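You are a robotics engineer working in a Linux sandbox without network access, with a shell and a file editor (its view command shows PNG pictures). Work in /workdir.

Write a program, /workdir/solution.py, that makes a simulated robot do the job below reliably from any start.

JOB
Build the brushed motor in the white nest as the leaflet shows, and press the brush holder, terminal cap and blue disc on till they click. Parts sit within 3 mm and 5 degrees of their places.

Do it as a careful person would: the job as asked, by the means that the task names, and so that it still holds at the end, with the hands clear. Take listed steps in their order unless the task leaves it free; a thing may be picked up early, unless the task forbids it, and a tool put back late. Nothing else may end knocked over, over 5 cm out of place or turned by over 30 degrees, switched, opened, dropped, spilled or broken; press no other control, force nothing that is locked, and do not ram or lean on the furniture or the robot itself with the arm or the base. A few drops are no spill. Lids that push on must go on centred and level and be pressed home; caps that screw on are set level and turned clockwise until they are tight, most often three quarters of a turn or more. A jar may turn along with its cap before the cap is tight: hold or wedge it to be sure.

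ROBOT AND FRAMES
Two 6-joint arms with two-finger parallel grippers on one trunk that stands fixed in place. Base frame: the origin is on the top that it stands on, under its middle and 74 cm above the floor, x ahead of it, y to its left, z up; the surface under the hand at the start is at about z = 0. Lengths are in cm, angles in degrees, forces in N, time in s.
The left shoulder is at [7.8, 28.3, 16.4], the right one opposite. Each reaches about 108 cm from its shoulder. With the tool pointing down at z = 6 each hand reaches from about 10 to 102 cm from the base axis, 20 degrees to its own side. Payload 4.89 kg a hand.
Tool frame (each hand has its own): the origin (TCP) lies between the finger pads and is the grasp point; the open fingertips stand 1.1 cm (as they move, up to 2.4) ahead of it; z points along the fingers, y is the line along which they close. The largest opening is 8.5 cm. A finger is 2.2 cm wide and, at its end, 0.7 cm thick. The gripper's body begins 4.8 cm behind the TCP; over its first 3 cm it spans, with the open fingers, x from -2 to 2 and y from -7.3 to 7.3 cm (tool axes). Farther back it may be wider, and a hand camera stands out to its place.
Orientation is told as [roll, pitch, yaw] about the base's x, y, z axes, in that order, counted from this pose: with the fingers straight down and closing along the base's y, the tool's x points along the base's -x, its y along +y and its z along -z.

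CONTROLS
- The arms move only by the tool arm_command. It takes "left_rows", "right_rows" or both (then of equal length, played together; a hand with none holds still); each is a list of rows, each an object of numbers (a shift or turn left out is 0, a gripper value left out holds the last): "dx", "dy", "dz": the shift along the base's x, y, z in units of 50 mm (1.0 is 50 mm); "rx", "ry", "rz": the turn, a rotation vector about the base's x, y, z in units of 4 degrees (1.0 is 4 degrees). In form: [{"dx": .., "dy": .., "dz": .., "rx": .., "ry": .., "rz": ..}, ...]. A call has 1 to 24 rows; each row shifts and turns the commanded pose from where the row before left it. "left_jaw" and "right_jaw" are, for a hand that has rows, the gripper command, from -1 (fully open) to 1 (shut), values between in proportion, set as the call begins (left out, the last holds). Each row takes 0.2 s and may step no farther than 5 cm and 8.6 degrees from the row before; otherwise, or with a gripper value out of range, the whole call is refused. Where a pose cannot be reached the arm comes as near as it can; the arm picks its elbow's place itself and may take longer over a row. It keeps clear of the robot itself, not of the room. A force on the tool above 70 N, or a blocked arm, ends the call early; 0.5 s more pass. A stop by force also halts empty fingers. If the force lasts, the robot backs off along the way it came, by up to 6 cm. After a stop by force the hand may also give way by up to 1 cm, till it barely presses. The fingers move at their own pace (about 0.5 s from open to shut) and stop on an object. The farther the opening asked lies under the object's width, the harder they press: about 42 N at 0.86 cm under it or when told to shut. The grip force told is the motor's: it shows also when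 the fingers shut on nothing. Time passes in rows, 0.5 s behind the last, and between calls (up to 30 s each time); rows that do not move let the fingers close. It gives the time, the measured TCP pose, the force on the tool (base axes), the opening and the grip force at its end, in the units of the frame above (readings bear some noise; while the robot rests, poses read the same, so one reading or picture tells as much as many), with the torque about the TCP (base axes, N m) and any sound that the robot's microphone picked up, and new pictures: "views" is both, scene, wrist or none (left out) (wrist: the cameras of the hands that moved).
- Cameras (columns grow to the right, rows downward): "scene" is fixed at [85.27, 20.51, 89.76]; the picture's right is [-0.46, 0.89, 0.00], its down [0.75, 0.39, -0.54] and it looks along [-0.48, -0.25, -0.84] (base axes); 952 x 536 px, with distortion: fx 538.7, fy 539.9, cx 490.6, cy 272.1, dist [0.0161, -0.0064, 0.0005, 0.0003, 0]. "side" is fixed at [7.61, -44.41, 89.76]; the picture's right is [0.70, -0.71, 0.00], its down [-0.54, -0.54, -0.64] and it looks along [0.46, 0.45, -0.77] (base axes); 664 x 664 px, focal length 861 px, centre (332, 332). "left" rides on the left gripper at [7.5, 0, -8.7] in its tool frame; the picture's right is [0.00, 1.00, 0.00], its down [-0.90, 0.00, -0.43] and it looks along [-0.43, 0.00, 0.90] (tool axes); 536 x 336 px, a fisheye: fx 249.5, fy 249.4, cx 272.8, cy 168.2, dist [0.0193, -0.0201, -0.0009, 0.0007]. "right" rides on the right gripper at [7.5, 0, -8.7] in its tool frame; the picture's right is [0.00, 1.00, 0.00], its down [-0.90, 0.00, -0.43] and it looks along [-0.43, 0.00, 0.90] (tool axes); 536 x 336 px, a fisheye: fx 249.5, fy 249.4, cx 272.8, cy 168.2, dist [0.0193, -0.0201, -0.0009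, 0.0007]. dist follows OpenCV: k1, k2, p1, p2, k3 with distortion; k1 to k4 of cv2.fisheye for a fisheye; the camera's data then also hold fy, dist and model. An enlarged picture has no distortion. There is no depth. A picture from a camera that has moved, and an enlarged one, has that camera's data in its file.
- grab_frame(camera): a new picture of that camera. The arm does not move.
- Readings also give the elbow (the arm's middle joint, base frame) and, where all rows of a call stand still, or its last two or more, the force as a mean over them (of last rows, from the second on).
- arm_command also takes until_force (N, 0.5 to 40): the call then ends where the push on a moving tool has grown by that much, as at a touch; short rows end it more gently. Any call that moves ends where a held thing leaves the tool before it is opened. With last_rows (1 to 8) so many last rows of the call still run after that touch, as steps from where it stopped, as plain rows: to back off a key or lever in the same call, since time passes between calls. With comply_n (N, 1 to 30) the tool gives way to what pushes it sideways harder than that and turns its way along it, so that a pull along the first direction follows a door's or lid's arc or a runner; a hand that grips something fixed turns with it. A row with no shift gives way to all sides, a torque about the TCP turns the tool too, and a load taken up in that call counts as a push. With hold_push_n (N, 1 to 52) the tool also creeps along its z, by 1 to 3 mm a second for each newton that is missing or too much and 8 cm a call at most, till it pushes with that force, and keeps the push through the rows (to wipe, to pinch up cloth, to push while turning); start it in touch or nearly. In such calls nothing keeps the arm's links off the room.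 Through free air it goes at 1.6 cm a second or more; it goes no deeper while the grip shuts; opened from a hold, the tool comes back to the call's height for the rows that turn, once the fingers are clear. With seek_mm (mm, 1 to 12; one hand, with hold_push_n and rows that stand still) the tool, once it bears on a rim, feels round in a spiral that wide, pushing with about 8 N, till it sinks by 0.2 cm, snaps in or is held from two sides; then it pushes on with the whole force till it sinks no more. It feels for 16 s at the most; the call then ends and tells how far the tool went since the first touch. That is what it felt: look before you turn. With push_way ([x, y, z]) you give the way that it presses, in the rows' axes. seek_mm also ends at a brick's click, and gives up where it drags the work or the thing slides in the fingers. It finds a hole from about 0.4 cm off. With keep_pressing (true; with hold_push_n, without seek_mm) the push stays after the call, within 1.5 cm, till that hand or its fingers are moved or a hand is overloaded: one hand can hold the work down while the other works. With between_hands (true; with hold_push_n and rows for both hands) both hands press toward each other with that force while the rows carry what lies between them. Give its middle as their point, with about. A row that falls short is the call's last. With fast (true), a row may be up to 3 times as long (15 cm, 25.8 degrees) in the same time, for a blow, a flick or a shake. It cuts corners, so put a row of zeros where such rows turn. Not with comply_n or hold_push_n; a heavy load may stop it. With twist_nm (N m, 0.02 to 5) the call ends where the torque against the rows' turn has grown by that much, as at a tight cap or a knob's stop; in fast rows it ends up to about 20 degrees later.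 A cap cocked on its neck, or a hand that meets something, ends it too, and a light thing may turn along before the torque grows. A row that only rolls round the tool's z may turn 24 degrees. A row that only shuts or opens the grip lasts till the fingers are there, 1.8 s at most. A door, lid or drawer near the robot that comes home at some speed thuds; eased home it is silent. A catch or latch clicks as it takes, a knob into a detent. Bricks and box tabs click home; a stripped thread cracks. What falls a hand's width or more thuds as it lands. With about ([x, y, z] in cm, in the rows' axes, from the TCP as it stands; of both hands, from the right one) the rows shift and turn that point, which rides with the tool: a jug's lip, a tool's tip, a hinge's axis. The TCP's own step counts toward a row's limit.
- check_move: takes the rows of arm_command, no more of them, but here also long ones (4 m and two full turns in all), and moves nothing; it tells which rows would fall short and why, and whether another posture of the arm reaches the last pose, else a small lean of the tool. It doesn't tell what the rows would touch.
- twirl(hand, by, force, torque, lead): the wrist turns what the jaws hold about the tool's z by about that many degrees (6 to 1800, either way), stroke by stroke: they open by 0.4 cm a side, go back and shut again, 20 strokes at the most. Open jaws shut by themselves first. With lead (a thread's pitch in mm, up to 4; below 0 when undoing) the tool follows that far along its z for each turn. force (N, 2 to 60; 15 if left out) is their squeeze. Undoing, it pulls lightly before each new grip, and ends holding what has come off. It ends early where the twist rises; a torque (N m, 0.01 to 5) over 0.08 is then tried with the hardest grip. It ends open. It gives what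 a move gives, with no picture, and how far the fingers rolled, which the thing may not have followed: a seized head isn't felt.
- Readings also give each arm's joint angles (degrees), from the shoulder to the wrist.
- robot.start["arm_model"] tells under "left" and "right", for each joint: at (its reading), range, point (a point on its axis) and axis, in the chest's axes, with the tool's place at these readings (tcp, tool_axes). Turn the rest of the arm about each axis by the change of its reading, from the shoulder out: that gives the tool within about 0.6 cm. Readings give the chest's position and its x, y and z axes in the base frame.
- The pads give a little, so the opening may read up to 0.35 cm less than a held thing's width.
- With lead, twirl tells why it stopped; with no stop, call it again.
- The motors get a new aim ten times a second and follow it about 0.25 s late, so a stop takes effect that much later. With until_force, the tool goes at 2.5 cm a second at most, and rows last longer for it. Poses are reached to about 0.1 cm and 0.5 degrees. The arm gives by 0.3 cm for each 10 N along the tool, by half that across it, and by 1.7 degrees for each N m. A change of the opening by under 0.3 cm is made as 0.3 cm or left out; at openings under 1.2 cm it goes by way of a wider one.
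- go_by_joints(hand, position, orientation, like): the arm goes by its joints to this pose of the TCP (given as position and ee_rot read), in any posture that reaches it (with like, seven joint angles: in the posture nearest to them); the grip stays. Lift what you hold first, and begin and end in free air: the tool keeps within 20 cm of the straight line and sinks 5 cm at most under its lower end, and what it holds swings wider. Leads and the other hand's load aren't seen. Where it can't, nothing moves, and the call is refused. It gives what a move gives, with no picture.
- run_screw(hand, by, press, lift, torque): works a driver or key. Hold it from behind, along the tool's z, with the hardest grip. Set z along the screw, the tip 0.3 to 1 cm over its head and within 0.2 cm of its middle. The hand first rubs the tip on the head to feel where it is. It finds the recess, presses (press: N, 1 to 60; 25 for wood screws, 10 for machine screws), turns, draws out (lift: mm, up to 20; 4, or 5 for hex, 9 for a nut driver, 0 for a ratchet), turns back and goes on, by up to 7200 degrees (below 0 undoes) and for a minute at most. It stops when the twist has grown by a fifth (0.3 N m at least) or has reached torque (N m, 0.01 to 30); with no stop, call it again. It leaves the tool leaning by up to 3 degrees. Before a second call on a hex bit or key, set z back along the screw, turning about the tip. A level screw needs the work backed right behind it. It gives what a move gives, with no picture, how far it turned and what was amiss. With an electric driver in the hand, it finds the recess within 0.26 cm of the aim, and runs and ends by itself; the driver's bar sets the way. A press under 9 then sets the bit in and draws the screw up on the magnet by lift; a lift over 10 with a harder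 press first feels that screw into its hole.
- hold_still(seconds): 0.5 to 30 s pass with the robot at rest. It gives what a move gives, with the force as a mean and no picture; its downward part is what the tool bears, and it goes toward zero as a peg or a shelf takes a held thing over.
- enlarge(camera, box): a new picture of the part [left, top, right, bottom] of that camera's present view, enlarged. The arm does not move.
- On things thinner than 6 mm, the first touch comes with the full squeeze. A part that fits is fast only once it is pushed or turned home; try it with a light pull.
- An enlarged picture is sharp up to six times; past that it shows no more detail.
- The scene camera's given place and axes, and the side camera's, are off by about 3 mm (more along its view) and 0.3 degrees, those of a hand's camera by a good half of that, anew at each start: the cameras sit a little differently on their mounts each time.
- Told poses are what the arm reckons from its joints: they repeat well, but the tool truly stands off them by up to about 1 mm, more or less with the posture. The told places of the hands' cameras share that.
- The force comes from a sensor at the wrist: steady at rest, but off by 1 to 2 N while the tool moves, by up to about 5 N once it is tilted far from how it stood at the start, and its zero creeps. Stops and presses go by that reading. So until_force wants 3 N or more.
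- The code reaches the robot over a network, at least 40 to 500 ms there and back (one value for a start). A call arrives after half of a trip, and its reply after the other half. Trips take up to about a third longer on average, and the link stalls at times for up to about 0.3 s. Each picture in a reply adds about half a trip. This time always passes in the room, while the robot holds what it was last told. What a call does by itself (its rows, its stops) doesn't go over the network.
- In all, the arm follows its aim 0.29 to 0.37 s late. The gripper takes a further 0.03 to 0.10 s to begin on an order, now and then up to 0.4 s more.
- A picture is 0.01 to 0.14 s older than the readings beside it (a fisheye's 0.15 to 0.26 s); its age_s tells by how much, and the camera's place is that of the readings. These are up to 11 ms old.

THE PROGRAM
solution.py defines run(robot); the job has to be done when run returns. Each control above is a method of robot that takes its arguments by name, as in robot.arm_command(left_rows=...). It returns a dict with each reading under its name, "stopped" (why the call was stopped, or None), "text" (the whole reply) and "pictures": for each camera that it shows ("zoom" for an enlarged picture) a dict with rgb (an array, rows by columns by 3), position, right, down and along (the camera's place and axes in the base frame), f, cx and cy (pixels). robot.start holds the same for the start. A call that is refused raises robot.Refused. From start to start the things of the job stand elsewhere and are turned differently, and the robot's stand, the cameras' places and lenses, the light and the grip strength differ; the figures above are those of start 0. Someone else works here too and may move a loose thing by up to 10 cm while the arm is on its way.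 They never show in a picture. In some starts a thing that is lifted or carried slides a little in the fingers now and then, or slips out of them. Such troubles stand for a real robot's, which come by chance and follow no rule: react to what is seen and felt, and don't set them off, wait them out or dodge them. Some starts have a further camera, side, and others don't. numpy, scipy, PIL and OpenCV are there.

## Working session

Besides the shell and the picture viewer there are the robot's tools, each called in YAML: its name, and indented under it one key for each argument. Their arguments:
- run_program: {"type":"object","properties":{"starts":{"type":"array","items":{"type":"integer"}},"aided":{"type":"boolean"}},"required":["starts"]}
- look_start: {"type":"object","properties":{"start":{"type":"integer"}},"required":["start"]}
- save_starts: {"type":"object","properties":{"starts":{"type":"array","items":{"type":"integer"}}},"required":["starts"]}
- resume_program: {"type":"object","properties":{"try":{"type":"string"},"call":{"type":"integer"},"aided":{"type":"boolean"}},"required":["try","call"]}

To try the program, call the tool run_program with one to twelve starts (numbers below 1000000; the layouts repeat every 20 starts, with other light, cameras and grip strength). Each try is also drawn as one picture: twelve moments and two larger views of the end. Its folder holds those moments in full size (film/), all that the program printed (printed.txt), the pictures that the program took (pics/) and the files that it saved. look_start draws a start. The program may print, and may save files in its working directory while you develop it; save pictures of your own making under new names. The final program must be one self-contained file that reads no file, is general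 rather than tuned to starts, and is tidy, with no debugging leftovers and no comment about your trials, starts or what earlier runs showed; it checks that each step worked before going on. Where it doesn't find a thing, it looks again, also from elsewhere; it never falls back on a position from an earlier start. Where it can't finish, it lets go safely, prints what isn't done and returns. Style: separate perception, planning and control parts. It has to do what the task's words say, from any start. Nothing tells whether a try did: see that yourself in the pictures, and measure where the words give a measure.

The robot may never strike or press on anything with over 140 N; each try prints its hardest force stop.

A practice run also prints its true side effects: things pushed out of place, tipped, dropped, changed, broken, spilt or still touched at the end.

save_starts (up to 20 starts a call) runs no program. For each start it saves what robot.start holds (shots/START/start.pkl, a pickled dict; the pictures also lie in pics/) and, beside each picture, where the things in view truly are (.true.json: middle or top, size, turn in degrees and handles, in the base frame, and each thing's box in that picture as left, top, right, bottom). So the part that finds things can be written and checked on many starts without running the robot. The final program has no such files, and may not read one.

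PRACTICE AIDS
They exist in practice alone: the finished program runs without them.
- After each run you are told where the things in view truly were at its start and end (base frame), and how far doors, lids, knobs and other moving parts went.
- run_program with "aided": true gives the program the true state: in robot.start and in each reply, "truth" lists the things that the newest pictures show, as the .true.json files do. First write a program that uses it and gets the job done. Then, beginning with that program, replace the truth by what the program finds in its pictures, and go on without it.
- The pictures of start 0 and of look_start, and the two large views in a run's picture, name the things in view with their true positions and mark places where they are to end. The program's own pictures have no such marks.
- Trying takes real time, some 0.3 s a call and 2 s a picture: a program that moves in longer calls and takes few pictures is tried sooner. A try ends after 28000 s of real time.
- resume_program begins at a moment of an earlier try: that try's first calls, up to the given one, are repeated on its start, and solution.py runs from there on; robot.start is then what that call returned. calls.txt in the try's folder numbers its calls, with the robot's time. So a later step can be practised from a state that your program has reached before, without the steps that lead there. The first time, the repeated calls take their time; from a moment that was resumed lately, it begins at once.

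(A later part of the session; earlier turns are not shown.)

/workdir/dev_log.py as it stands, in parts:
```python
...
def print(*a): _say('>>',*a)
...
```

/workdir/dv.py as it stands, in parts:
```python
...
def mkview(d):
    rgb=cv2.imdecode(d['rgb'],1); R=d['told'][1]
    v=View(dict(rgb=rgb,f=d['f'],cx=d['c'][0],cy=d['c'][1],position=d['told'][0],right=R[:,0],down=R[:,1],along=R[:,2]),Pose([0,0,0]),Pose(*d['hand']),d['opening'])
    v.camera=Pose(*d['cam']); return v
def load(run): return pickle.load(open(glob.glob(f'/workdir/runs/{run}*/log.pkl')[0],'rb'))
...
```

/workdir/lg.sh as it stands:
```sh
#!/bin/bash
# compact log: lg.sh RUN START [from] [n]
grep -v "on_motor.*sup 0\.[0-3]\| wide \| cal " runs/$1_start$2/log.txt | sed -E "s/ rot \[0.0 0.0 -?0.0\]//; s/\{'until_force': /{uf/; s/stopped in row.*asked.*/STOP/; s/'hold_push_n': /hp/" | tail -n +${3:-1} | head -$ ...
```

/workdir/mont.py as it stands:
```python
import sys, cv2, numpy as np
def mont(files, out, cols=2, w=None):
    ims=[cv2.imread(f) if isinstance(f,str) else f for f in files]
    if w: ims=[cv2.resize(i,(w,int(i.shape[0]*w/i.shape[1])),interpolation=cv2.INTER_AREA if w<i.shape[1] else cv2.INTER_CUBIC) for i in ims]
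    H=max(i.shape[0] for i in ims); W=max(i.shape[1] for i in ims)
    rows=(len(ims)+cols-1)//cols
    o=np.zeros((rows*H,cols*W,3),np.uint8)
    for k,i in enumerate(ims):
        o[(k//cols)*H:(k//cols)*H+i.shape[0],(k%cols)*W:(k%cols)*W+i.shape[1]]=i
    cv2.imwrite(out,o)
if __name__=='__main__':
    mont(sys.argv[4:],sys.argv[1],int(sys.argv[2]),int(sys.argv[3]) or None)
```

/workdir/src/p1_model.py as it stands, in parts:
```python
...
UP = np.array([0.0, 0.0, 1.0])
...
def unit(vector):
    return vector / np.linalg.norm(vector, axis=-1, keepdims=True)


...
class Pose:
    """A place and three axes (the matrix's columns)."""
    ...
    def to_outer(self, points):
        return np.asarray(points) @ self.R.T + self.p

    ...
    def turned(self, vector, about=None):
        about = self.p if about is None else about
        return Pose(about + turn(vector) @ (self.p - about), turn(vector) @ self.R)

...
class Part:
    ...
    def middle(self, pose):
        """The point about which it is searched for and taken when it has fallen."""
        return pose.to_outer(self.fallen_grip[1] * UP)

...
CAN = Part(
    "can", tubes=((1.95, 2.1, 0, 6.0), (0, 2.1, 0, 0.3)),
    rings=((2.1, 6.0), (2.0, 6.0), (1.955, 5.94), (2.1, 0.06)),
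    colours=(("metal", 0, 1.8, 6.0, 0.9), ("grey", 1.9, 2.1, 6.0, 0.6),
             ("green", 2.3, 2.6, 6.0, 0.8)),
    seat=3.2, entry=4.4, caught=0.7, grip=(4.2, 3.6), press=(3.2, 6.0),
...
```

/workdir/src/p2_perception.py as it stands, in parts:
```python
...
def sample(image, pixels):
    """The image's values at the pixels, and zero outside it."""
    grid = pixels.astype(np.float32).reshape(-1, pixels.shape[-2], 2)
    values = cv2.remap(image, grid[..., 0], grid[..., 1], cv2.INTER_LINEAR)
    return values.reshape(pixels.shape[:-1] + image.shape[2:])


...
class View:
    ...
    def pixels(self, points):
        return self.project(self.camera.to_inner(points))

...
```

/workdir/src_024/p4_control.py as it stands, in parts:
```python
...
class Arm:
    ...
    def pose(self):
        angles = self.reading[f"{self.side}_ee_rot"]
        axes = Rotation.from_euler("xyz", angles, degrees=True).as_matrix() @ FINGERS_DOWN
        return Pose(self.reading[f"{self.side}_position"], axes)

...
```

View /workdir/pics/m.png

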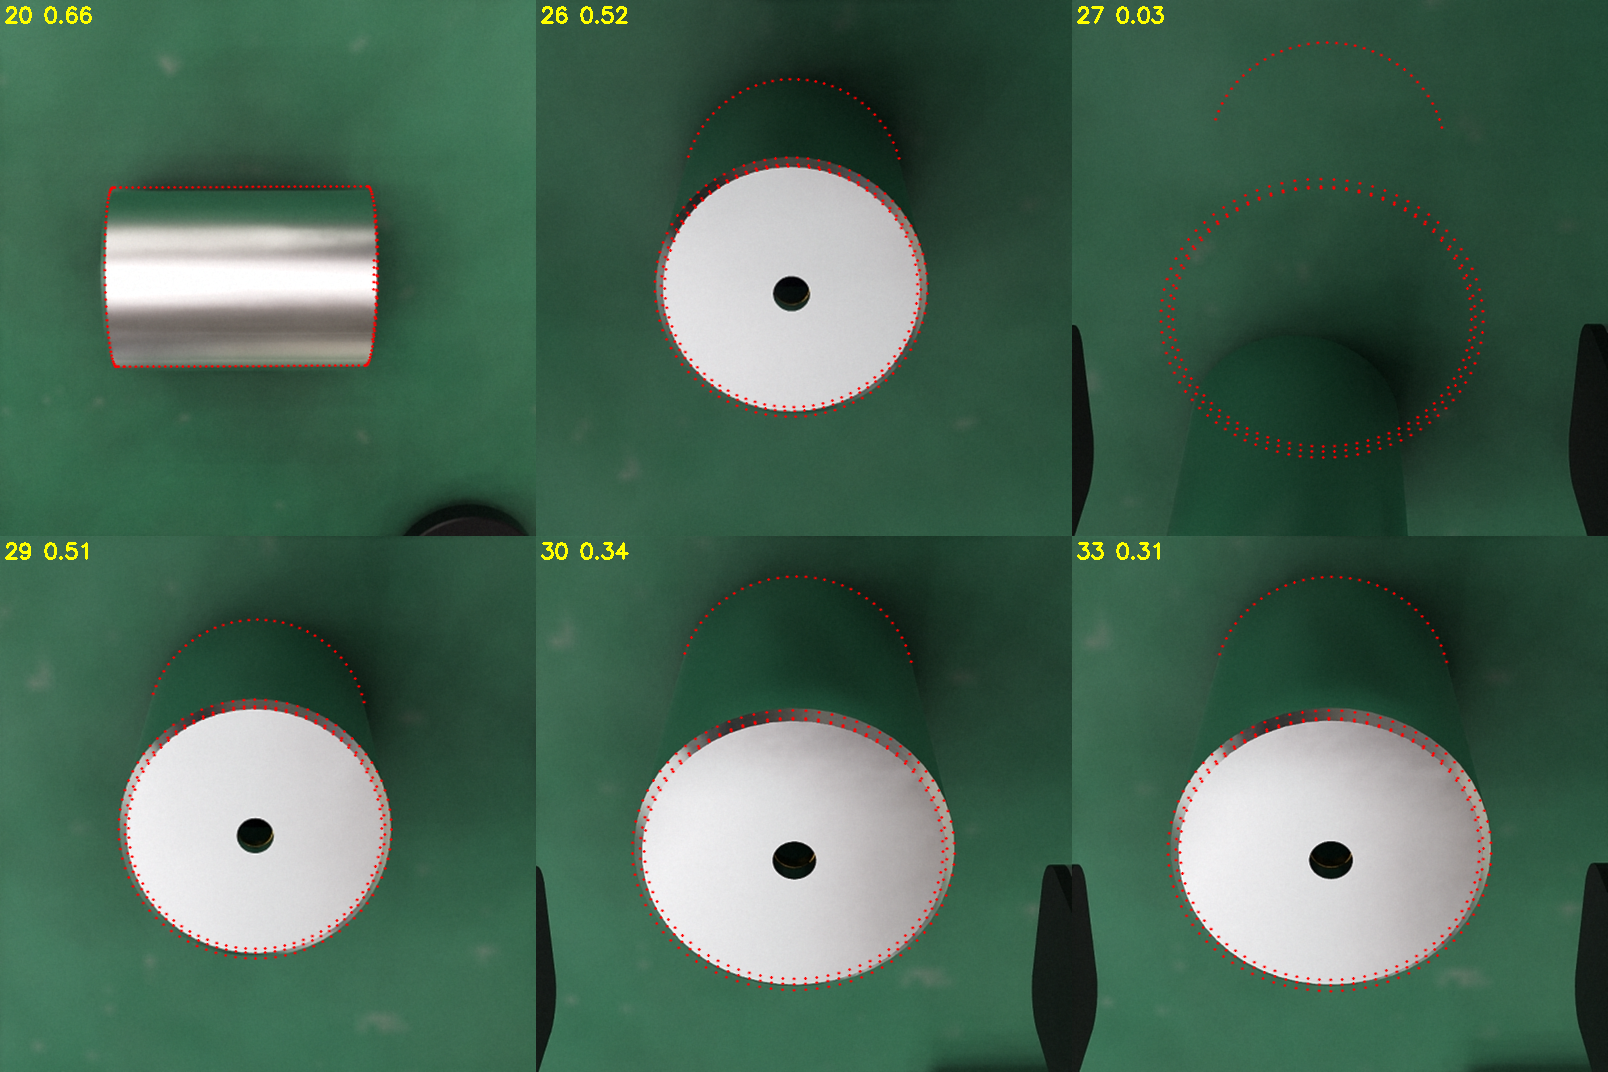

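```bash
cd /workdir && cat > t16.py <<'E'
from dv import *
import os
def ratio(view,part,pose):
    around=np.array([*map(heading,range(0,360,10))])
    def b(r0,r1): return sample(cv2.GaussianBlur(view.rgb,(0,0),1),view.pixels(pose.to_outer(np.linspace(r0,r1,8)[:,None,None]*around+part.height*UP))).astype(float).mean(-1)+10
    return np.percentile(b(0,.3),20)/np.percentile(b(.55,1.2),5)
for d in sorted(glob.glob('runs/0[12]*')):
    if not os.path.exists(d+'/log.pkl'): continue
    L=pickle.load(open(d+'/log.pkl','rb')); o=[]
    for i,e in enumerate(L):
        if e.get('part')=='can' and e['kind'] in('fallen','measure_standing') and e['support']>.25:
            v=mkview(e['view']); p=Pose(*e['pose'])
            for q in ([p] if p.upright else [p,p.turned(180*p.R[:,1],CAN.middle(p))]):
                f=unit(v.camera.p-q.to_outer(6*UP))@q.R[:,2]
                if f>.1: o.append(f"{i}{'' if q is p else '*'}:{ratio(v,CAN,q):.2f}"+('' if p.upright else f'(f{f:.1f})'))
    print(d[5:],*o[:14])
E
python3 t16.py; head -c 1500 runs/026_start6/calls.txt; ls runs/026_start6 runs/026_start6/film
```

```text
010_start0 5:2.20 6:1.15 7:2.43 8:1.36 9:2.53 11:2.52 13:2.48 14:1.11 15:1.18 16:2.44 18:2.41 19:1.14
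011_start0 5:2.24 6:0.94 7:1.30
013_start0 5:1.16 6:1.01 7:1.44
013_start1 5:2.24 6:0.89 7:1.24
013_start2 5:1.85 6:1.03 7:1.57
016_start2 5:1.89 6:1.05 7:1.57
016_start3 9:1.93 10:0.98 11:1.56
017_start10 5:2.35 6:0.92
017_start11 5:1.52 8:1.49 9:1.05
017_start12 5:1.35 6:0.82
017_start13 5:1.93 6:0.90
017_start14 5:1.71 6:0.83
017_start15 5:1.75 6:0.99
017_start4 5:2.07 8:2.02 9:0.98
017_start5 5:2.04 8:1.67 9:0.87
017_start6 5:1.97 6:1.09
017_start7 5:1.23 6:0.98
017_start8 5:1.37 6:1.15
017_start9 5:2.11 6:0.87
1 5.8 s arm_command
2 9.6 s arm_command
3 9.9 s check_move
4 12.4 s arm_command
5 12.7 s enlarge
6 14.9 s check_move
7 18.2 s arm_command
8 18.5 s enlarge
9 20.5 s check_move
10 23.1 s arm_command
11 23.4 s enlarge
12 25.4 s check_move
13 28.6 s arm_command
14 28.9 s enlarge
15 31.3 s check_move
16 36.5 s arm_command
17 36.8 s enlarge
18 37.3 s check_move
19 40.9 s arm_command
20 41.2 s enlarge
21 41.6 s check_move
22 45.2 s arm_command
23 45.5 s enlarge
24 46.0 s check_move
25 49.8 s arm_command
26 50.1 s enlarge
27 50.6 s check_move
28 54.3 s arm_command
29 54.7 s enlarge
30 55.2 s check_move
31 58.7 s arm_command
32 59.0 s enlarge
33 65.4 s check_move
34 70.3 s arm_command
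35 70.7 s enlarge
36 71.5 s check_move
37 73.0 s arm_command
38 74.9 s arm_command
39 75.2 s enlarge
40 77.0 s arm_command
41 80.5 s arm_command
42 82.7 s arm_command
43 83.0 s enlarge
44 86.2 s arm_command
45 86.8 s check_move
46 90.5 s arm_command
47 92.5 s arm_command
48 93.8 s arm_command
49 96.0 s arm_command
50 98.1 s arm_command
51 98.5 s check_move
52 101.8 s arm_command
53 103.3 s arm_command
54 103.6 s grab_frame
55 105.1 s arm_command
56 106.2 s arm_command
57 106.5 s enlarge
58 108.0 s check_move
59 110.3 s arm_command
60 110.6 s enlarge
61 112.0 s arm_command
62 112.4 s check_move
63 114.1 s arm_command
64 114.4 s enlarge
65 115.8 s check_move
66 120.4 s arm_command
67 120.7 s enlarge
68 122.3 s check_move
69 126.0 s arm_command
70 126.3 s enlarge
71 128.0 s check_move
72 130.6 s arm_commandruns/026_start6:
calls.txt
film
film.png
log.pkl
log.txt
pics
printed.txt
solution.py

runs/026_start6/film:
00_0s.png
01_50s.png
02_91s.png
03_145s.png
04_244s.png
05_377s.png
06_501s.png
07_684s.png
08_849s.png
09_1009s.png
10_1187s.png
11_1412s.pngTraceback (most recent call last):
  File "/workdir/t16.py", line 11, in <module>
    if e.get('part')=='can' and e['kind'] in('fallen','measure_standing') and e['support']>.25:
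                                                                              ~^^^^^^^^^^^
KeyError: 'support'
```

```bash
cd /workdir && sed -i "s/e\['support'\]>.25/e.get('support',0)>.25/" t16.py && python3 t16.py | tail -n +20; ./lg.sh 026 6 1 60 | cut -c1-130; python3 mont.py pics/m.png 3 640 runs/026_start6/film/0[0-8]*
```

```text
018_start12 5:1.37 6:0.80 41:1.38 42:1.15
018_start13 5:1.89 6:0.98 35:1.89 36:1.10
018_start14 5:1.66 6:0.82
018_start16 5:1.29 6:0.96 37:1.42 38:1.11
018_start8 5:1.38 6:1.11 42:1.37 43:0.91
018_start9 5:2.17 6:0.94
019_start2 5:1.90 6:1.04
019_start5 5:1.86 6:0.85 28:1.87(f0.2) 29:1.92(f0.3)
019_start9 5:2.16 6:0.91
020_start5
021_start2 5:1.97 6:1.04 12:1.78 15:1.39 16:0.94
021_start5 5:2.02 6:0.85 22*:0.86(f0.3) 23:1.53(f0.7) 26:1.93 27:1.04
021_start9 5:2.13 12:2.24 13:1.02 38:1.18(f0.4) 39:1.51(f0.7) 42:1.10 43:1.15
022_start12 5:1.36 6:0.82
022_start3
022_start7 5:1.20 6:0.96
022_start9 5:2.10 6:0.96
023_start12 5:1.33 6:0.79
023_start3 5:1.95 6:1.02
023_start9 5:2.15 6:0.93
024_start116 5:2.29 6:0.82
024_start117 5:2.03 6:0.94
024_start118 5:1.41 6:0.97
024_start119 5:1.31 6:0.98
024_start120 5:1.14 6:1.06
024_start121 5:2.23 6:0.94 13:2.08 16:2.18 17:1.36
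024_start122 5:1.78 6:0.96
024_start123 5:1.88 6:1.10
024_start124 5:2.09 6:0.78
024_start125 5:1.74 6:0.89
024_start126 5:1.37 6:1.16
024_start127 5:1.32 6:0.95 13:1.28 14:0.88
025_start122 5:1.81 6:0.94 15:1.67 16:1.29
025_start124 5:1.98 6:0.78 13:1.96 14:1.34
026_start16 5:1.25 6:0.96 11:1.15 12:1.19 14:1.58 15:1.18
026_start3 5:1.92 6:1.02 26:0.09 29:0.08 30:0.08 32:0.08 33:0.08 35:0.09 36:0.13 38:0.09 39:0.13 41:0.09 42:0.13 44:0.11
026_start6 5:1.94 6:1.07 21*:1.04(f0.2) 24*:1.01(f0.2) 27*:1.01(f0.2) 28*:1.48(f0.3) 39:1.11(f0.3) 40:1.31(f0.5) 42:1.77 43:1.14
026_start9 5:1.52 6:0.86 32:1.51(f0.4) 33*:1.61(f0.7) 35*:0.65(f0.4) 36*:1.67(f0.7) 38*:0.75(f0.4) 39*:1.66(f0.7) 41*:0.68(f0.4) 42*:1.71(f0.7) 44*:0.59(f0.4) 45*:1.60(f0.7) 47*:0.60(f0.4) 48*:1.68(f0.7)
#5 standing can [18.10 11.43 0.00] d [-0.11 -0.28 0.00] sup 0.88 like 0.99
#6 standing can [18.13 11.44 0.00] d [0.03 0.01 0.00] sup 0.89 like 0.99
   t80 r [18.19 11.43 5.74] yaw 75 o 5.72 F [0.0 -0.1 -0.2] {uf5} 
   t83 r [18.18 11.43 5.74] yaw 75 o 4.16 F [0.5 0.1 -0.2]  
  grasp can tilt 0 lean 0 need 0 right True
#7 held can [-0.08 -0.08 5.74] d [-0.08 -0.13 0.00] rot [0.2 -0.0 0.0] sup 0.89 
   t103 r [14.13 11.39 18.03] yaw 67 o 0.0 F [0.9 0.0 -0.2]  
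DROP can {'centre': [14.8, 13.0, 2.1], 'yaw': 157.0, 'tilt': 90}
>> The can needs another attempt: dropped.
#9 standing can [17.19 12.37 0.00] d [-0.94 0.93 0.00] sup 0.05 like 0.23
  found 0.71@[15 13]t90 0.65@[15 13]t91 0.62@[15 13]t89 0.37@[22 -23]t0 0.31@[22 -19]t0 0.27@[17 12]t0 0.27@[15 12]t0 0.27@[16 14]
#21 fallen can [14.8 13.0 2.1] t90 y-113 -> [14.7 13.1 2.0] t90 y-114 sup 0.43
#22 fallen can [14.7 13.1 2.0] t90 y-114 -> None sup 0.24
>> The can needs another attempt: it was not as it had been seen.
#24 fallen can [14.7 13.1 2.0] t90 y-114 -> [14.7 13.1 2.0] t90 y-115 sup 0.34
#25 fallen can [14.7 13.1 2.0] t90 y-115 -> None sup 0.24
>> The can needs another attempt: it was not as it had been seen.
#27 fallen can [14.7 13.1 2.0] t90 y-115 -> [14.8 13.1 2.1] t90 y-113 sup 0.60
#28 fallen can [14.8 13.1 2.1] t90 y-113 -> [14.8 13.0 1.9] t90 y-115 sup 0.42
   t280 l [14.75 12.97 3.49] yaw -113 o 5.72 F [0.2 0.2 0.7] {uf5} 
   t282 l [14.81 13.01 3.50] yaw -113 o 4.16 F [-0.5 0.5 0.7]  
  grasp can tilt 90 lean 0 need -90 right False
   t291 l [14.94 8.98 3.55] yaw -102 o 4.16 F [0.1 -0.1 0.4] {uf4} 
  found 0.68@[15 9]t92 0.63@[15 9]t89 0.56@[15 9]t90 0.49@[21 -22]t0 0.25@[17 7]t0 0.24@[17 9]t0 0.21@[18 22]t0 0.21@[3 -15]t0
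#39 fallen can [14.9 9.0 2.1] t92 y78 -> [14.9 9.0 2.0] t90 y78 sup 0.73
#40 fallen can [14.9 9.0 2.0] t90 y78 -> [14.8 9.0 2.0] t90 y77 sup 0.44
   t369 l [15.04 9.30 3.39] yaw -102 o 5.63 F [0.0 -0.1 0.4] {uf5} 
   t371 l [15.04 9.31 3.39] yaw -102 o 4.16 F [-0.1 0.6 0.6]  
  grasp can tilt 90 lean -15 need 75 right True
   t382 l [14.96 1.01 3.43] yaw -59 o 4.16 F [0.4 -0.1 0.2] {uf4} 
#42 standing can [14.34 2.08 0.00] d [-0.04 -0.05 0.00] sup 0.78 like 1.00
#43 standing can [14.33 2.12 0.00] d [-0.01 0.04 0.00] sup 0.80 like 1.00
   t404 l [14.36 2.12 5.80] yaw -45 o 5.69 F [-0.1 0.1 0.3] {uf5} 
   t405 l [14.35 2.13 5.80] yaw -45 o 4.19 F [-0.2 0.1 0.3]  
  grasp can tilt 0 lean 0 need 0 right True
#44 held can [-0.08 -0.01 5.81] d [-0.09 -0.01 0.00] rot [-0.0 -0.3 0.0] sup 0.79 
#45 held can [-0.05 -0.02 5.81] d [0.03 -0.01 0.01] rot [0.1 0.3 0.0] sup 0.79 
   t416 l [26.97 4.98 9.00] yaw -30 o 4.19 F [0.1 -0.6 1.4] {uf8} STOP
#46 on_motor can [26.94 4.94 3.18] d [-0.01 -0.05 -0.02] sup 0.72 
#47 standing flux sleeve [19.14 31.17 0.00] d [0.07 -0.41 0.00] sup 0.74 like 0.99
#48 standing flux sleeve [19.11 31.21 0.00] d [-0.03 0.04 0.00] sup 0.78 like 0.99
   t477 r [19.12 31.20 2.90] yaw 75 o 6.25 F [0.1 0.2 0.2] {uf5} 
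   t479 r [19.13 31.19 2.90] yaw 75 o 4.64 F [0.6 -0.6 -0.4]  
  grasp flux sleeve tilt 0 lean -0 need -0 right True
#49 held flux sleeve [-0.07 -0.07 2.94] d [-0.06 -0.11 0.04] rot [0.0 -0.1 -0.0] sup 0.82 
   t501 r [15.12 15.17 18.04] yaw 68 o 0.0 F [-0.1 0.1 0.1]  
DROP flux sleeve None
>> The flux sleeve needs another attempt: dropped.
#51 standing flux sleeve [16.35 17.78 0.00] d [-0.02 0.09 0.00] sup 0.64 like 0.99
#52 standing flux sleeve [16.37 17.82 0.00] d [0.01 0.04 0.00] sup 0.80 like 0.99
   t520 r [16.33 17.54 2.79] yaw 90 o 6.19 F [-0.6 0.7 1.2] {uf5} 
   t521 r [16.33 17.53 2.79] yaw 90 o 4.64 F [-0.1 -0.1 0.9]  
  grasp flux sleeve tilt 0 lean -15 need -15 right True
   t531 r [3.03 16.84 2.80] yaw -230 o 4.64 F [-1.1 -0.1 3.1] {uf4} 
#54 standing flux sleeve [2.81 17.00 0.00] d [-0.04 -0.02 0.00] sup 0.71 like 0.99
#55 standing flux sleeve [2.80 17.05 0.00] d [-0.01 0.05 0.00] sup 0.69 like 0.99
   t552 r [2.78 17.12 2.82] yaw 90 o 6.12 F [0.2 0.9 0.6] {uf5} 
   t554 r [2.78 17.11 2.83] yaw 90 o 4.61 F [-0.5 0.9 0.8]  
  grasp flux sleeve tilt 0 lean -0 need 0 right True
#56 held flux sleeve [0.01 -0.04 2.83] d [-0.05 -0.01 0.00] rot [-0.4 0.0 -0.0] sup 0.75 
```

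View /workdir/pics/m.png

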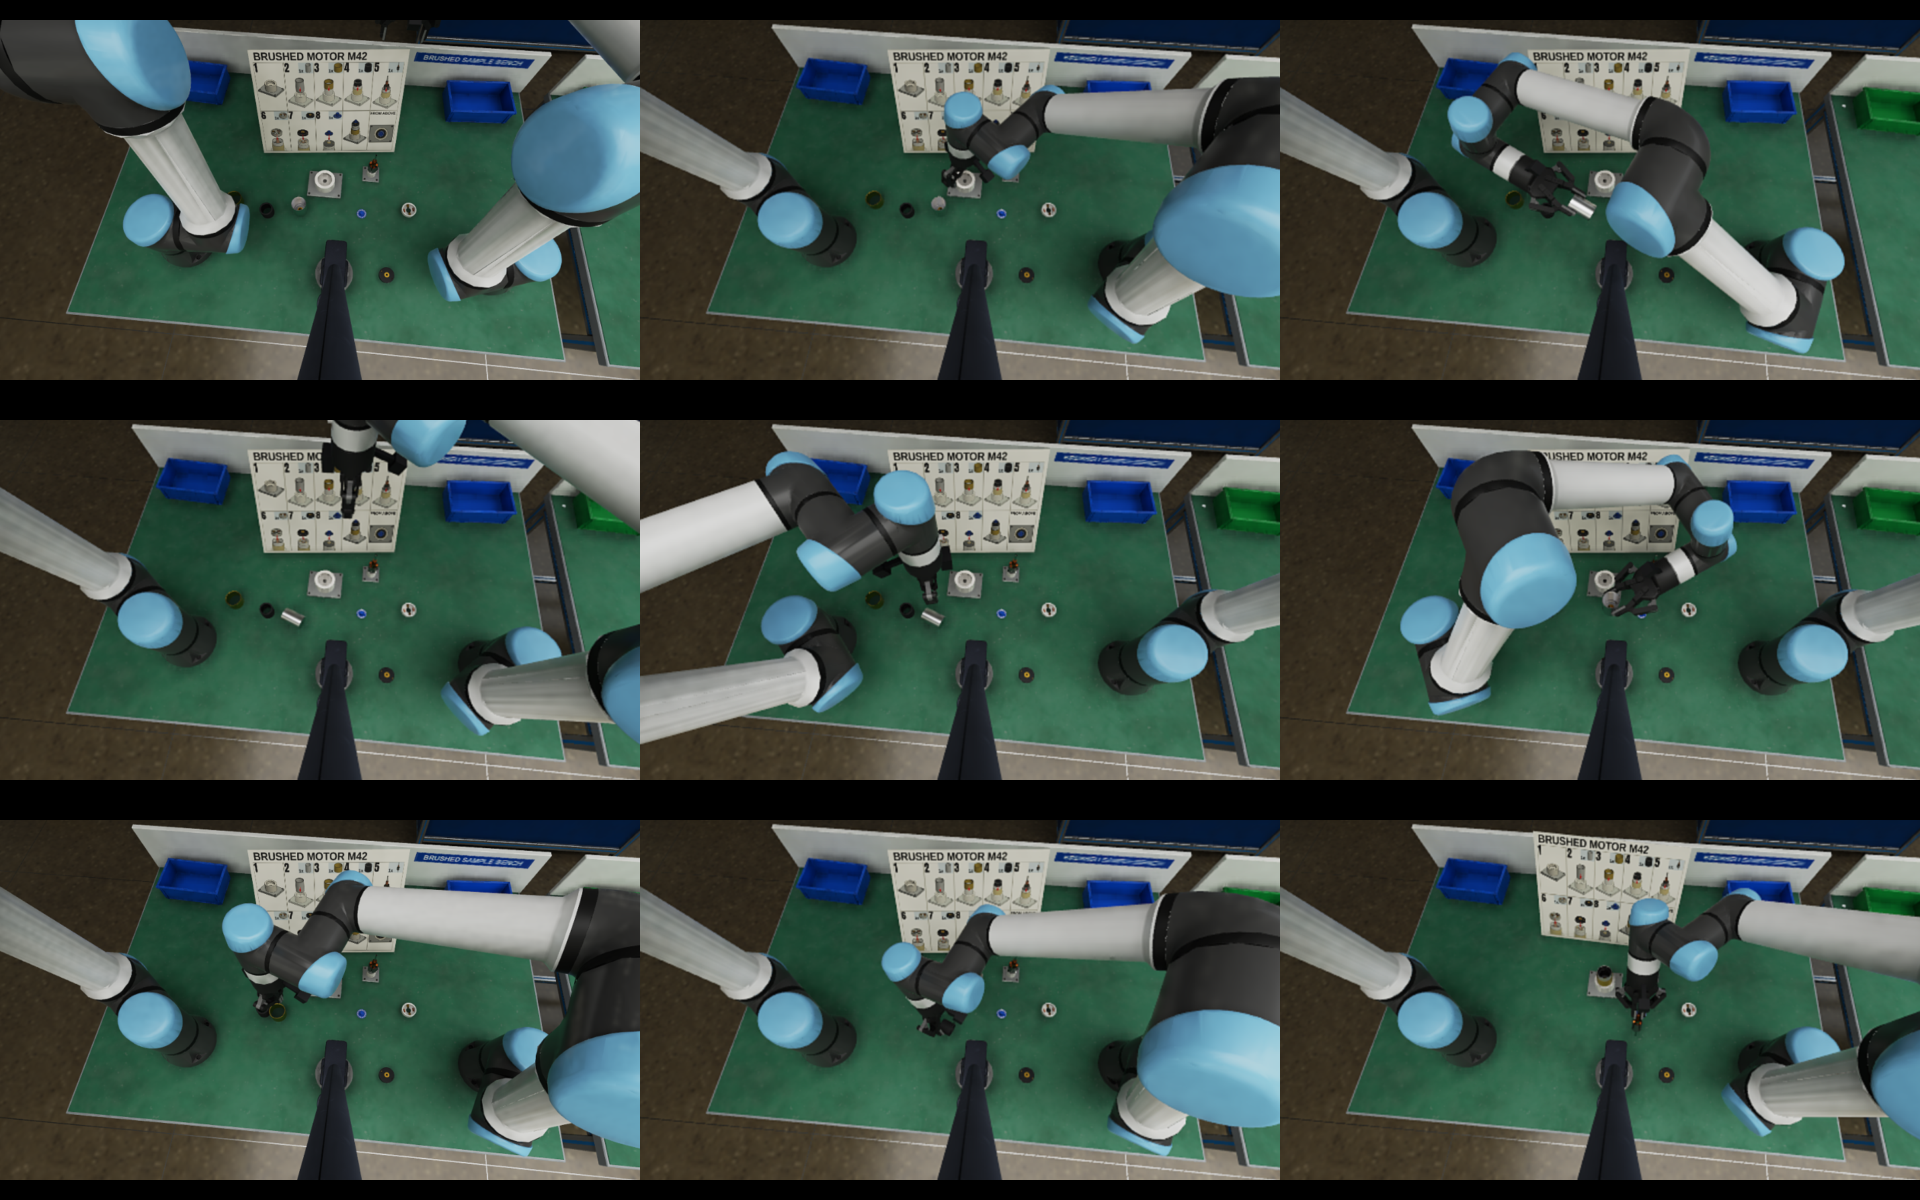

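```bash
cd /workdir && awk '/t6[0-9][0-9] /{f=1} f{print} /t8[6-9][0-9] /{exit}' runs/026_start6/log.txt | sed -E "s/ rot \[0.0 0.0 -?0.0\]//; s/\{'until_force': /{uf/; s/stopped in row.*asked.*/STOP/; s/'hold_push_n': /hp/" | cut -c1-150; python3 - <<'E'
import sys; sys.path.insert(0,'/workdir')
from dv import *
import pickle
s=pickle.load(open('/workdir/shots/6/start.pkl','rb'))
m=s['arm_model']['right']
for k,v in m.items(): print(k,np.round(v,2).tolist() if k!='x' else v)
print(s['chest position'], s['right_joint angles'],s['right_position'])
E
```

```text
   t612 r [12.82 10.12 18.01] yaw 68 o 0.0 F [-0.1 0.3 -0.2]  
DROP magnet ring None
>> The magnet ring needs another attempt: dropped.
#62 wide [13 10 18]
#63 standing magnet ring [17.36 22.28 0.00] d [0.51 0.18 0.00] sup 0.00 like 0.00
#64 wide [17 23 18]
#65 wide [42 -18 34]
#66 wide [42 18 34]
#67 wide [22 20 34]
#68 wide [24 -14 34]
#69 wide [32 0 34]
#70 wide [40 -36 34]
#71 wide [34 31 34]
#72 wide [58 -20 34]
#73 wide [56 18 34]
  found 0.79@[13 9]t92 0.74@[13 9]t89 0.62@[13 8]t90 0.36@[13 9]t0 0.29@[12 9]t0 0.25@[13 8]t0 0.24@[13 9]t0 0.23@[12 9]t0
#74 fallen magnet ring [12.6 8.6 1.9] t92 y67 -> [12.5 8.7 1.9] t90 y65 sup 0.85
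#75 fallen magnet ring [12.5 8.7 1.9] t90 y65 -> [12.5 8.7 1.9] t90 y65 sup 0.86
   t690 r [12.70 9.11 3.41] yaw 65 o 5.27 F [-0.4 -0.5 0.5] {uf5} 
   t692 r [12.69 9.11 3.42] yaw 65 o 3.8 F [-0.1 -0.3 0.5]  
  grasp magnet ring tilt 90 lean 15 need -75 right False
   t701 r [11.05 16.89 3.43] yaw 22 o 3.8 F [-0.8 0.7 0.8] {uf4} 
#76 wide [11 17 18]
#77 wide [42 -18 34]
#78 wide [42 18 34]
#79 wide [22 20 34]
#80 wide [24 -14 34]
#81 wide [32 -0 34]
#82 wide [40 -36 34]
#83 wide [34 31 34]
#84 wide [58 -20 34]
#85 wide [56 18 34]
  found 0.87@[10 18]t87 0.83@[11 18]t91 0.82@[10 18]t89 0.38@[11 17]t0 0.31@[11 17]t0 0.28@[12 19]t0 0.23@[10 17]t0 0.21@[2 38]t0
#86 fallen magnet ring [10.3 17.5 1.9] t87 y-157 -> [10.3 17.6 1.9] t90 y-158 sup 0.80
#87 fallen magnet ring [10.3 17.6 1.9] t90 y-158 -> [10.4 17.6 1.9] t90 y-158 sup 0.91
   t776 r [9.99 17.54 3.43] yaw 23 o 5.27 F [-0.2 -0.3 0.5] {uf5} 
   t778 r [9.98 17.54 3.47] yaw 22 o 3.76 F [0.1 0.3 0.2]  
  grasp magnet ring tilt 90 lean -15 need 75 right True
   t789 r [15.02 24.88 3.05] yaw 21 o 3.76 F [0.5 0.0 2.6] {uf4} STOP
#88 wide [15 25 18]
#89 standing magnet ring [13.49 24.00 0.00] d [0.01 0.05 0.00] sup 0.91 like 0.99
#90 standing magnet ring [13.48 24.01 0.00] d [-0.01 0.02 0.00] sup 0.87 like 0.99
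   t809 r [13.49 24.03 4.76] yaw 30 o 5.27 F [0.8 -0.2 0.6] {uf5} 
   t811 r [13.49 24.03 4.78] yaw 30 o 3.8 F [0.5 -0.1 0.3]  
  grasp magnet ring tilt 0 lean -0 need -0 right True
#91 held magnet ring [0.04 -0.07 4.77] d [0.01 -0.06 -0.01] rot [0.1 -0.1 -0.0] sup 0.87 
#92 held magnet ring [0.03 -0.07 4.77] d [-0.01 0.00 -0.00] rot [-0.0 -0.1 -0.0] sup 0.90 
   t822 r [27.01 4.97 11.65] yaw 30 o 3.8 F [-0.3 -0.2 0.3] {uf8} 
#93 on_motor magnet ring [26.97 4.87 4.27] d [-0.05 0.00 0.07] sup 0.79 
#94 standing rotor [31.99 -9.15 0.60] d [-0.05 0.03 0.00] sup 0.77 like 0.98
#95 standing rotor [31.99 -9.16 0.60] d [0.00 -0.01 0.00] sup 0.77 like 0.98
   t840 r [32.04 -9.15 10.89] yaw 30 o 2.72 F [-0.2 -0.5 1.0] {uf5} 
   t841 r [32.03 -9.16 10.90] yaw 30 o 1.21 F [-0.1 -0.6 1.0]  
  grasp rotor tilt 0 lean -0 need -0 right True
#96 held rotor [0.02 0.06 10.24] d [-0.07 0.02 -0.06] rot [-0.8 -0.4 0.0] sup 0.71 
   t859 r [16.02 -5.15 17.97] yaw 4 o 0.0 F [0.1 -0.3 -0.1]  
DROP rotor None
>> The rotor needs another attempt: dropped.
#97 wide [16 -5 18]
#98 on_motor rotor [26.87 4.90 1.31] d [-0.15 0.03 -0.19] sup 0.16 
#99 on_motor rotor [26.91 4.82 2.00] d [-0.12 -0.04 0.50] sup 0.18 
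#100 on_motor rotor [27.02 4.75 1.52] d [-0.00 -0.12 0.02] sup 0.18 
#101 on_motor rotor [26.98 4.70 2.13] d [-0.04 -0.17 0.63] sup 0.17 
#102 wide [42 -18 34]
#103 wide [42 18 34]
#104 wide [22 20 34]
#105 wide [24 -14 34]
#106 wide [32 0 34]
#107 wide [40 -36 34]
#108 wide [34 31 34]
#109 wide [58 -20 34]
#110 wide [56 18 34]
  found 0.48@[26 -4]t91 0.48@[26 -4]t89 0.44@[26 -3]t90 0.44@[26 -4]t90 0.39@[26 -4]t89 0.07@[32 -9]t0 0.01@[23 1]t0
>> The rotor needs another attempt: it was not found where a hand can get at it.
#111 wide [56 18 34]
#112 on_motor rotor [26.88 4.89 1.31] d [-0.14 0.02 -0.19] sup 0.17 
#113 on_motor rotor [26.90 4.95 1.94] d [-0.12 0.08 0.44] sup 0.17 
#114 on_motor rotor [27.11 4.80 1.47] d [0.08 -0.07 -0.03] sup 0.18 
#115 on_motor rotor [27.13 4.76 1.57] d [0.10 -0.11 0.07] sup 0.20 
#116 wide [42 -18 34]
#117 wide [42 18 34]
#118 wide [22 20 34]
#119 wide [24 -14 34]
#120 wide [32 0 34]
#121 wide [40 -36 34]
#122 wide [34 31 34]
#123 wide [58 -20 34]
#124 wide [56 18 34]
  found 0.47@[26 -4]t89 0.38@[26 -4]t92 0.15@[26 -4]t89 0.13@[26 -4]t91 0.12@[26 -3]t90 0.02@[26 -4]t91 0.02@[26 -4]t89 0.02@[26 -3]t90
#125 fallen rotor [26.4 -3.8 1.4] t89 y1 -> [26.4 -3.5 1.4] t90 y-2 sup 0.49
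#126 fallen rotor [26.4 -3.5 1.4] t90 y-2 -> [26.4 -3.5 1.4] t90 y-2 sup 0.64
   t1017 r [25.58 -3.50 2.87] yaw -2 o 2.68 F [-0.8 0.1 0.2] {uf5} 
   t1019 r [25.58 -3.49 2.90] yaw -2 o 1.15 F [-0.2 0.5 1.9]  
  grasp rotor tilt 90 lean -30 need -120 right False
   t1030 r [26.99 24.89 2.89] yaw 12 o 1.15 F [0.1 0.6 1.7] {uf4} 
#127 wide [27 25 18]
#128 wide [42 -18 34]
#129 wide [42 18 34]
#130 wide [22 20 34]
#131 wide [24 -14 34]
#132 wide [32 0 34]
#133 wide [40 -36 34]
#134 wide [34 31 34]
#135 wide [58 -20 34]
#136 wide [56 18 34]
  found 0.56@[28 25]t89 0.52@[28 25]t90 0.51@[27 25]t91 0.14@[23 24]t91
#137 fallen rotor [27.5 24.8 1.4] t89 y12 -> [27.4 24.9 1.4] t90 y12 sup 0.60
#138 fallen rotor [27.4 24.9 1.4] t90 y12 -> [27.4 24.9 1.4] t90 y12 sup 0.82
   t1108 r [28.20 25.14 2.83] yaw -168 o 2.65 F [0.2 -0.3 0.3] {uf5} 
   t1109 r [28.19 25.13 2.81] yaw -168 o 1.15 F [0.8 -0.6 0.4]  
  grasp rotor tilt 90 lean -30 need 60 right True
#139 held rotor [-6.74 -0.08 5.55] d [0.04 -0.06 -0.02] rot [0.5 0.2 0.0] sup 0.69 
   t1126 r [27.60 6.08 11.44] yaw 59 o 1.15 F [0.2 0.0 0.3] {uf8} 
#140 on_motor rotor [26.98 4.86 1.52] d [-0.05 -0.01 0.02] sup 0.79 
#141 standing brush holder [20.76 -20.76 0.00] d [0.03 0.04 0.00] sup 0.85 like 0.97 turn 11.5
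#142 standing brush holder [20.79 -20.73 0.00] d [0.04 0.03 0.00] sup 0.87 like 0.97 turn 11.7
   t1149 r [21.12 -20.52 2.70] yaw 42 o 5.69 F [-0.1 0.9 0.5] {uf5} 
   t1151 r [21.11 -20.52 2.72] yaw 42 o 4.19 F [-0.1 -0.3 -0.1]  
  grasp brush holder tilt 0 lean 15 need 15 right True
   t1162 r [11.07 16.85 2.75] yaw 72 o 4.19 F [-0.3 0.9 1.6] {uf4} 
#143 wide [11 17 18]
#144 standing brush holder [10.95 16.38 0.00] d [0.01 0.02 0.00] sup 0.85 like 0.97 turn 42.2
#145 standing brush holder [10.93 16.40 0.00] d [-0.02 0.02 0.00] sup 0.92 like 0.97 turn 42.1
   t1181 r [10.99 16.40 2.73] yaw 42 o 5.69 F [-0.2 -0.2 0.9] {uf5} 
   t1182 r [10.96 16.40 2.83] yaw 42 o 4.19 F [-0.2 -1.2 2.6]  
  grasp brush holder tilt 0 lean 0 need 0 right True
#146 held brush holder [-0.01 -0.08 2.82] d [-0.02 -0.11 -0.01] rot [-0.0 0.0 -0.0] sup 0.91  turn 42.1
#147 held brush holder [-0.00 -0.07 2.82] d [0.00 0.00 -0.01] sup 0.89  turn -89.7
   t1195 r [26.95 4.90 11.77] yaw 90 o 4.19 F [1.7 0.7 1.8] {uf8} STOP
#148 held brush holder [-0.01 -0.07 2.82] d [-0.00 0.00 0.00] rot [0.0 -0.1 0.0] sup 0.81  turn 89.5
#149 held brush holder [-0.01 -0.08 2.83] d [-0.00 -0.00 0.01] sup 0.82  turn 82.8
   t1200 r [26.99 4.93 11.76] yaw 83 o 4.19 F [0.4 -0.2 14.6] {hp15} 
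   t1202 r [27.02 4.95 11.74] yaw 83 o 4.19 F [-1.5 -2.5 24.9] {hp25} 
   t1204 r [26.98 4.91 11.64] yaw 83 o 4.19 F [-2.7 -7.8 35.6] {hp35}  heard: snap
#150 on_motor brush holder [27.01 4.86 8.81] d [-0.01 -0.02 0.01] sup 0.89  turn 82.8
#151 standing brush holder [27.00 4.88 8.81] d [-0.01 0.02 0.00] sup 0.84 like 0.96 turn 82.8
   t1219 r [26.97 4.91 11.63] yaw 83 o 5.69 F [-0.3 -0.9 0.8] {uf5} 
   t1221 r [27.00 4.92 11.67] yaw 83 o 4.19 F [0.2 -1.1 2.3]  
  grasp brush holder tilt 0 lean 0 need -0 right True
#152 held brush holder [0.01 -0.08 2.86] d [-0.04 -0.07 -0.00] rot [0.1 0.1 -0.0] sup 0.82  turn 82.9
#153 held brush holder [0.01 -0.08 2.86] d [-0.00 0.00 0.00] rot [0.1 -0.0 -0.0] sup 0.80  turn 89.5
#154 on_motor brush holder [26.99 4.84 8.80] d [-0.03 -0.04 0.00] sup 0.88  turn 89.5
#155 standing terminal cap [1.27 -14.58 0.00] d [0.15 -0.22 0.00] sup 0.88 like 1.00 turn 58.9
#156 standing terminal cap [1.25 -14.52 0.00] d [-0.02 0.06 0.00] sup 0.86 like 0.99 turn 59.6
   t1248 r [1.59 -14.45 2.73] yaw -181 o 5.69 F [1.2 0.0 0.3] {uf5} 
   t1250 r [1.60 -14.46 2.74] yaw -181 o 4.19 F [1.3 -0.1 0.3]  
  grasp terminal cap tilt 0 lean -15 need -15 right True
   t1264 r [10.98 16.83 2.77] yaw 72 o 4.19 F [0.7 -0.1 0.6] {uf4} 
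#157 wide [11 17 18]
#158 standing terminal cap [11.05 17.03 0.00] d [-0.02 0.02 0.00] sup 0.96 like 1.00 turn -47.9
#159 standing terminal cap [11.06 17.07 0.00] d [0.01 0.05 0.00] sup 0.94 like 1.00 turn -48.0
   t1283 r [11.08 17.08 2.61] yaw -228 o 5.76 F [0.3 0.4 -0.3] {uf5} 
   t1285 r [11.08 17.08 2.61] yaw -228 o 4.19 F [0.4 0.1 -0.2]  
  grasp terminal cap tilt 0 lean -0 need -0 right True
#160 held terminal cap [-0.02 -0.07 2.65] d [-0.01 -0.08 0.04] rot [0.0 -0.1 -0.0] sup 0.93  turn -48.2
#161 held terminal cap [-0.02 -0.07 2.66] d [-0.01 0.00 0.01] rot [-0.0 -0.0 -0.0] sup 0.91  turn 89.8
   t1297 r [26.98 4.85 12.87] yaw -270 o 4.19 F [0.2 -0.6 2.0] {uf8} STOP
#162 held terminal cap [-0.02 -0.07 2.66] d [-0.00 0.00 -0.00] rot [-0.0 -0.3 -0.0] sup 0.85  turn -89.6
#163 held terminal cap [-0.03 -0.07 2.66] d [-0.00 0.00 0.00] rot [0.0 -0.0 -0.0] sup 0.86  turn -84.8
   t1303 r [27.00 4.90 12.72] yaw -264 o 4.19 F [0.2 -0.3 14.5] {hp15}  heard: snap
#164 on_motor terminal cap [26.99 4.87 10.10] d [-0.03 -0.00 0.00] sup 0.92  turn -84.7
#165 standing blue disc [18.67 -6.98 0.00] d [0.02 -0.06 0.00] sup 0.81 like 0.98 turn 3.8
#166 standing blue disc [18.67 -6.93 0.00] d [-0.00 0.05 0.00] sup 0.85 like 0.96 turn 3.8
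   t1322 r [19.02 -6.18 2.98] yaw 64 o 2.65 F [-1.3 -0.3 0.8] {uf5} 
   t1323 r [19.00 -6.18 2.96] yaw 64 o 1.21 F [-1.1 -0.5 1.0]  
  grasp blue disc tilt 0 lean 30 need 30 right True
   t1333 r [11.00 16.85 2.99] yaw 72 o 1.21 F [-1.2 1.3 -0.2] {uf4} 
#167 wide [11 17 18]
#168 standing blue disc [10.80 16.09 0.00] d [0.01 0.01 0.00] sup 0.83 like 0.98 turn -6.0
#169 standing blue disc [10.78 16.14 0.00] d [-0.02 0.04 0.00] sup 0.81 like 0.97 turn -6.0
   t1351 r [10.81 16.15 2.91] yaw 75 o 2.75 F [0.5 -0.5 -0.3] {uf5} 
   t1353 r [10.81 16.15 2.92] yaw 75 o 1.15 F [0.6 0.0 -0.3]  
  grasp blue disc tilt 0 lean 0 need 0 right True
#170 held blue disc [0.01 -0.07 2.88] d [-0.00 -0.08 -0.04] rot [-0.0 0.1 0.0] sup 0.87  turn -6.4
#171 held blue disc [0.00 -0.07 2.89] d [-0.01 0.00 0.01] rot [-0.1 0.1 0.0] sup 0.86  turn -0.2
   t1362 r [26.97 4.94 15.58] yaw 45 o 1.15 F [0.9 -0.3 0.1] {uf8} STOP
   t1380 r [27.06 4.90 14.89] yaw 44 o 1.15 F [-1.4 0.9 10.0] {hp8, 'seek_mm': 2.0} 
#172 held blue disc [0.01 -0.07 2.91] d [0.01 0.00 0.02] rot [-0.0 0.9 0.0] sup 0.86  turn -0.4
   t1383 r [27.05 4.90 14.89] yaw 45 o 1.15 F [-1.4 0.2 15.0] {hp15} 
   t1385 r [27.06 4.93 14.87] yaw 45 o 1.15 F [-2.9 -1.5 24.8] {hp25} 
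   t1387 r [27.05 4.92 14.77] yaw 45 o 1.15 F [-4.3 -1.2 34.0] {hp35}  heard: snap
#173 on_motor blue disc [26.99 4.80 11.93] d [-0.02 -0.08 0.03] sup 0.77  turn 1.2
#174 on_motor terminal cap [27.04 4.81 10.02] d [0.02 -0.07 -0.08] sup 0.95  turn -84.5
   t1402 r [27.09 4.82 12.69] yaw -0 o 5.76 F [-0.6 0.0 0.9] {uf5} 
   t1404 r [27.10 4.85 12.72] yaw -0 o 4.16 F [-0.6 0.7 0.3]  
#175 on_motor terminal cap [27.03 4.83 10.05] d [0.01 -0.05 -0.05] sup 0.95  turn -87.1
>> The motor is built.
real 4033
at [18.08, 9.01, 0.0, 85.75, 94.79, 90.04, 18.08]
range [[-170.0, 170.0], [-95.0, 112.0], [0.0, 0.0], [2.0, 164.0], [-66.0, 273.0], [-170.0, 170.0], [-175.0, 175.0]]
point [[6.0, -42.0, 0.0], [1.72, -28.88, 0.0], [1.72, -28.88, 0.0], [12.11, -39.27, 41.98], [49.25, -27.14, 38.72], [45.31, -15.07, 38.72], [54.82, -11.97, 28.73]]
axis [[0.0, 0.0, 1.0], [-0.31, 0.95, 0.0], [0.0, 0.0, 0.0], [-0.31, 0.95, 0.0], [0.31, -0.95, 0.0], [-0.95, -0.31, -0.0], [0.0, -0.0, -1.0]]Traceback (most recent call last):
  File "<stdin>", line 6, in <module>
    return _wrapfunc(a, 'round', decimals=decimals, out=out)
    return _wrapit(obj, method, *args, **kwds)
    result = getattr(arr, method)(*args, **kwds)
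numpy._core._exceptions._UFuncOutputCastingError: Cannot cast ufunc 'multiply' output from dtype('float64') to dtype('bool') with casting rule 'same_kind'
```

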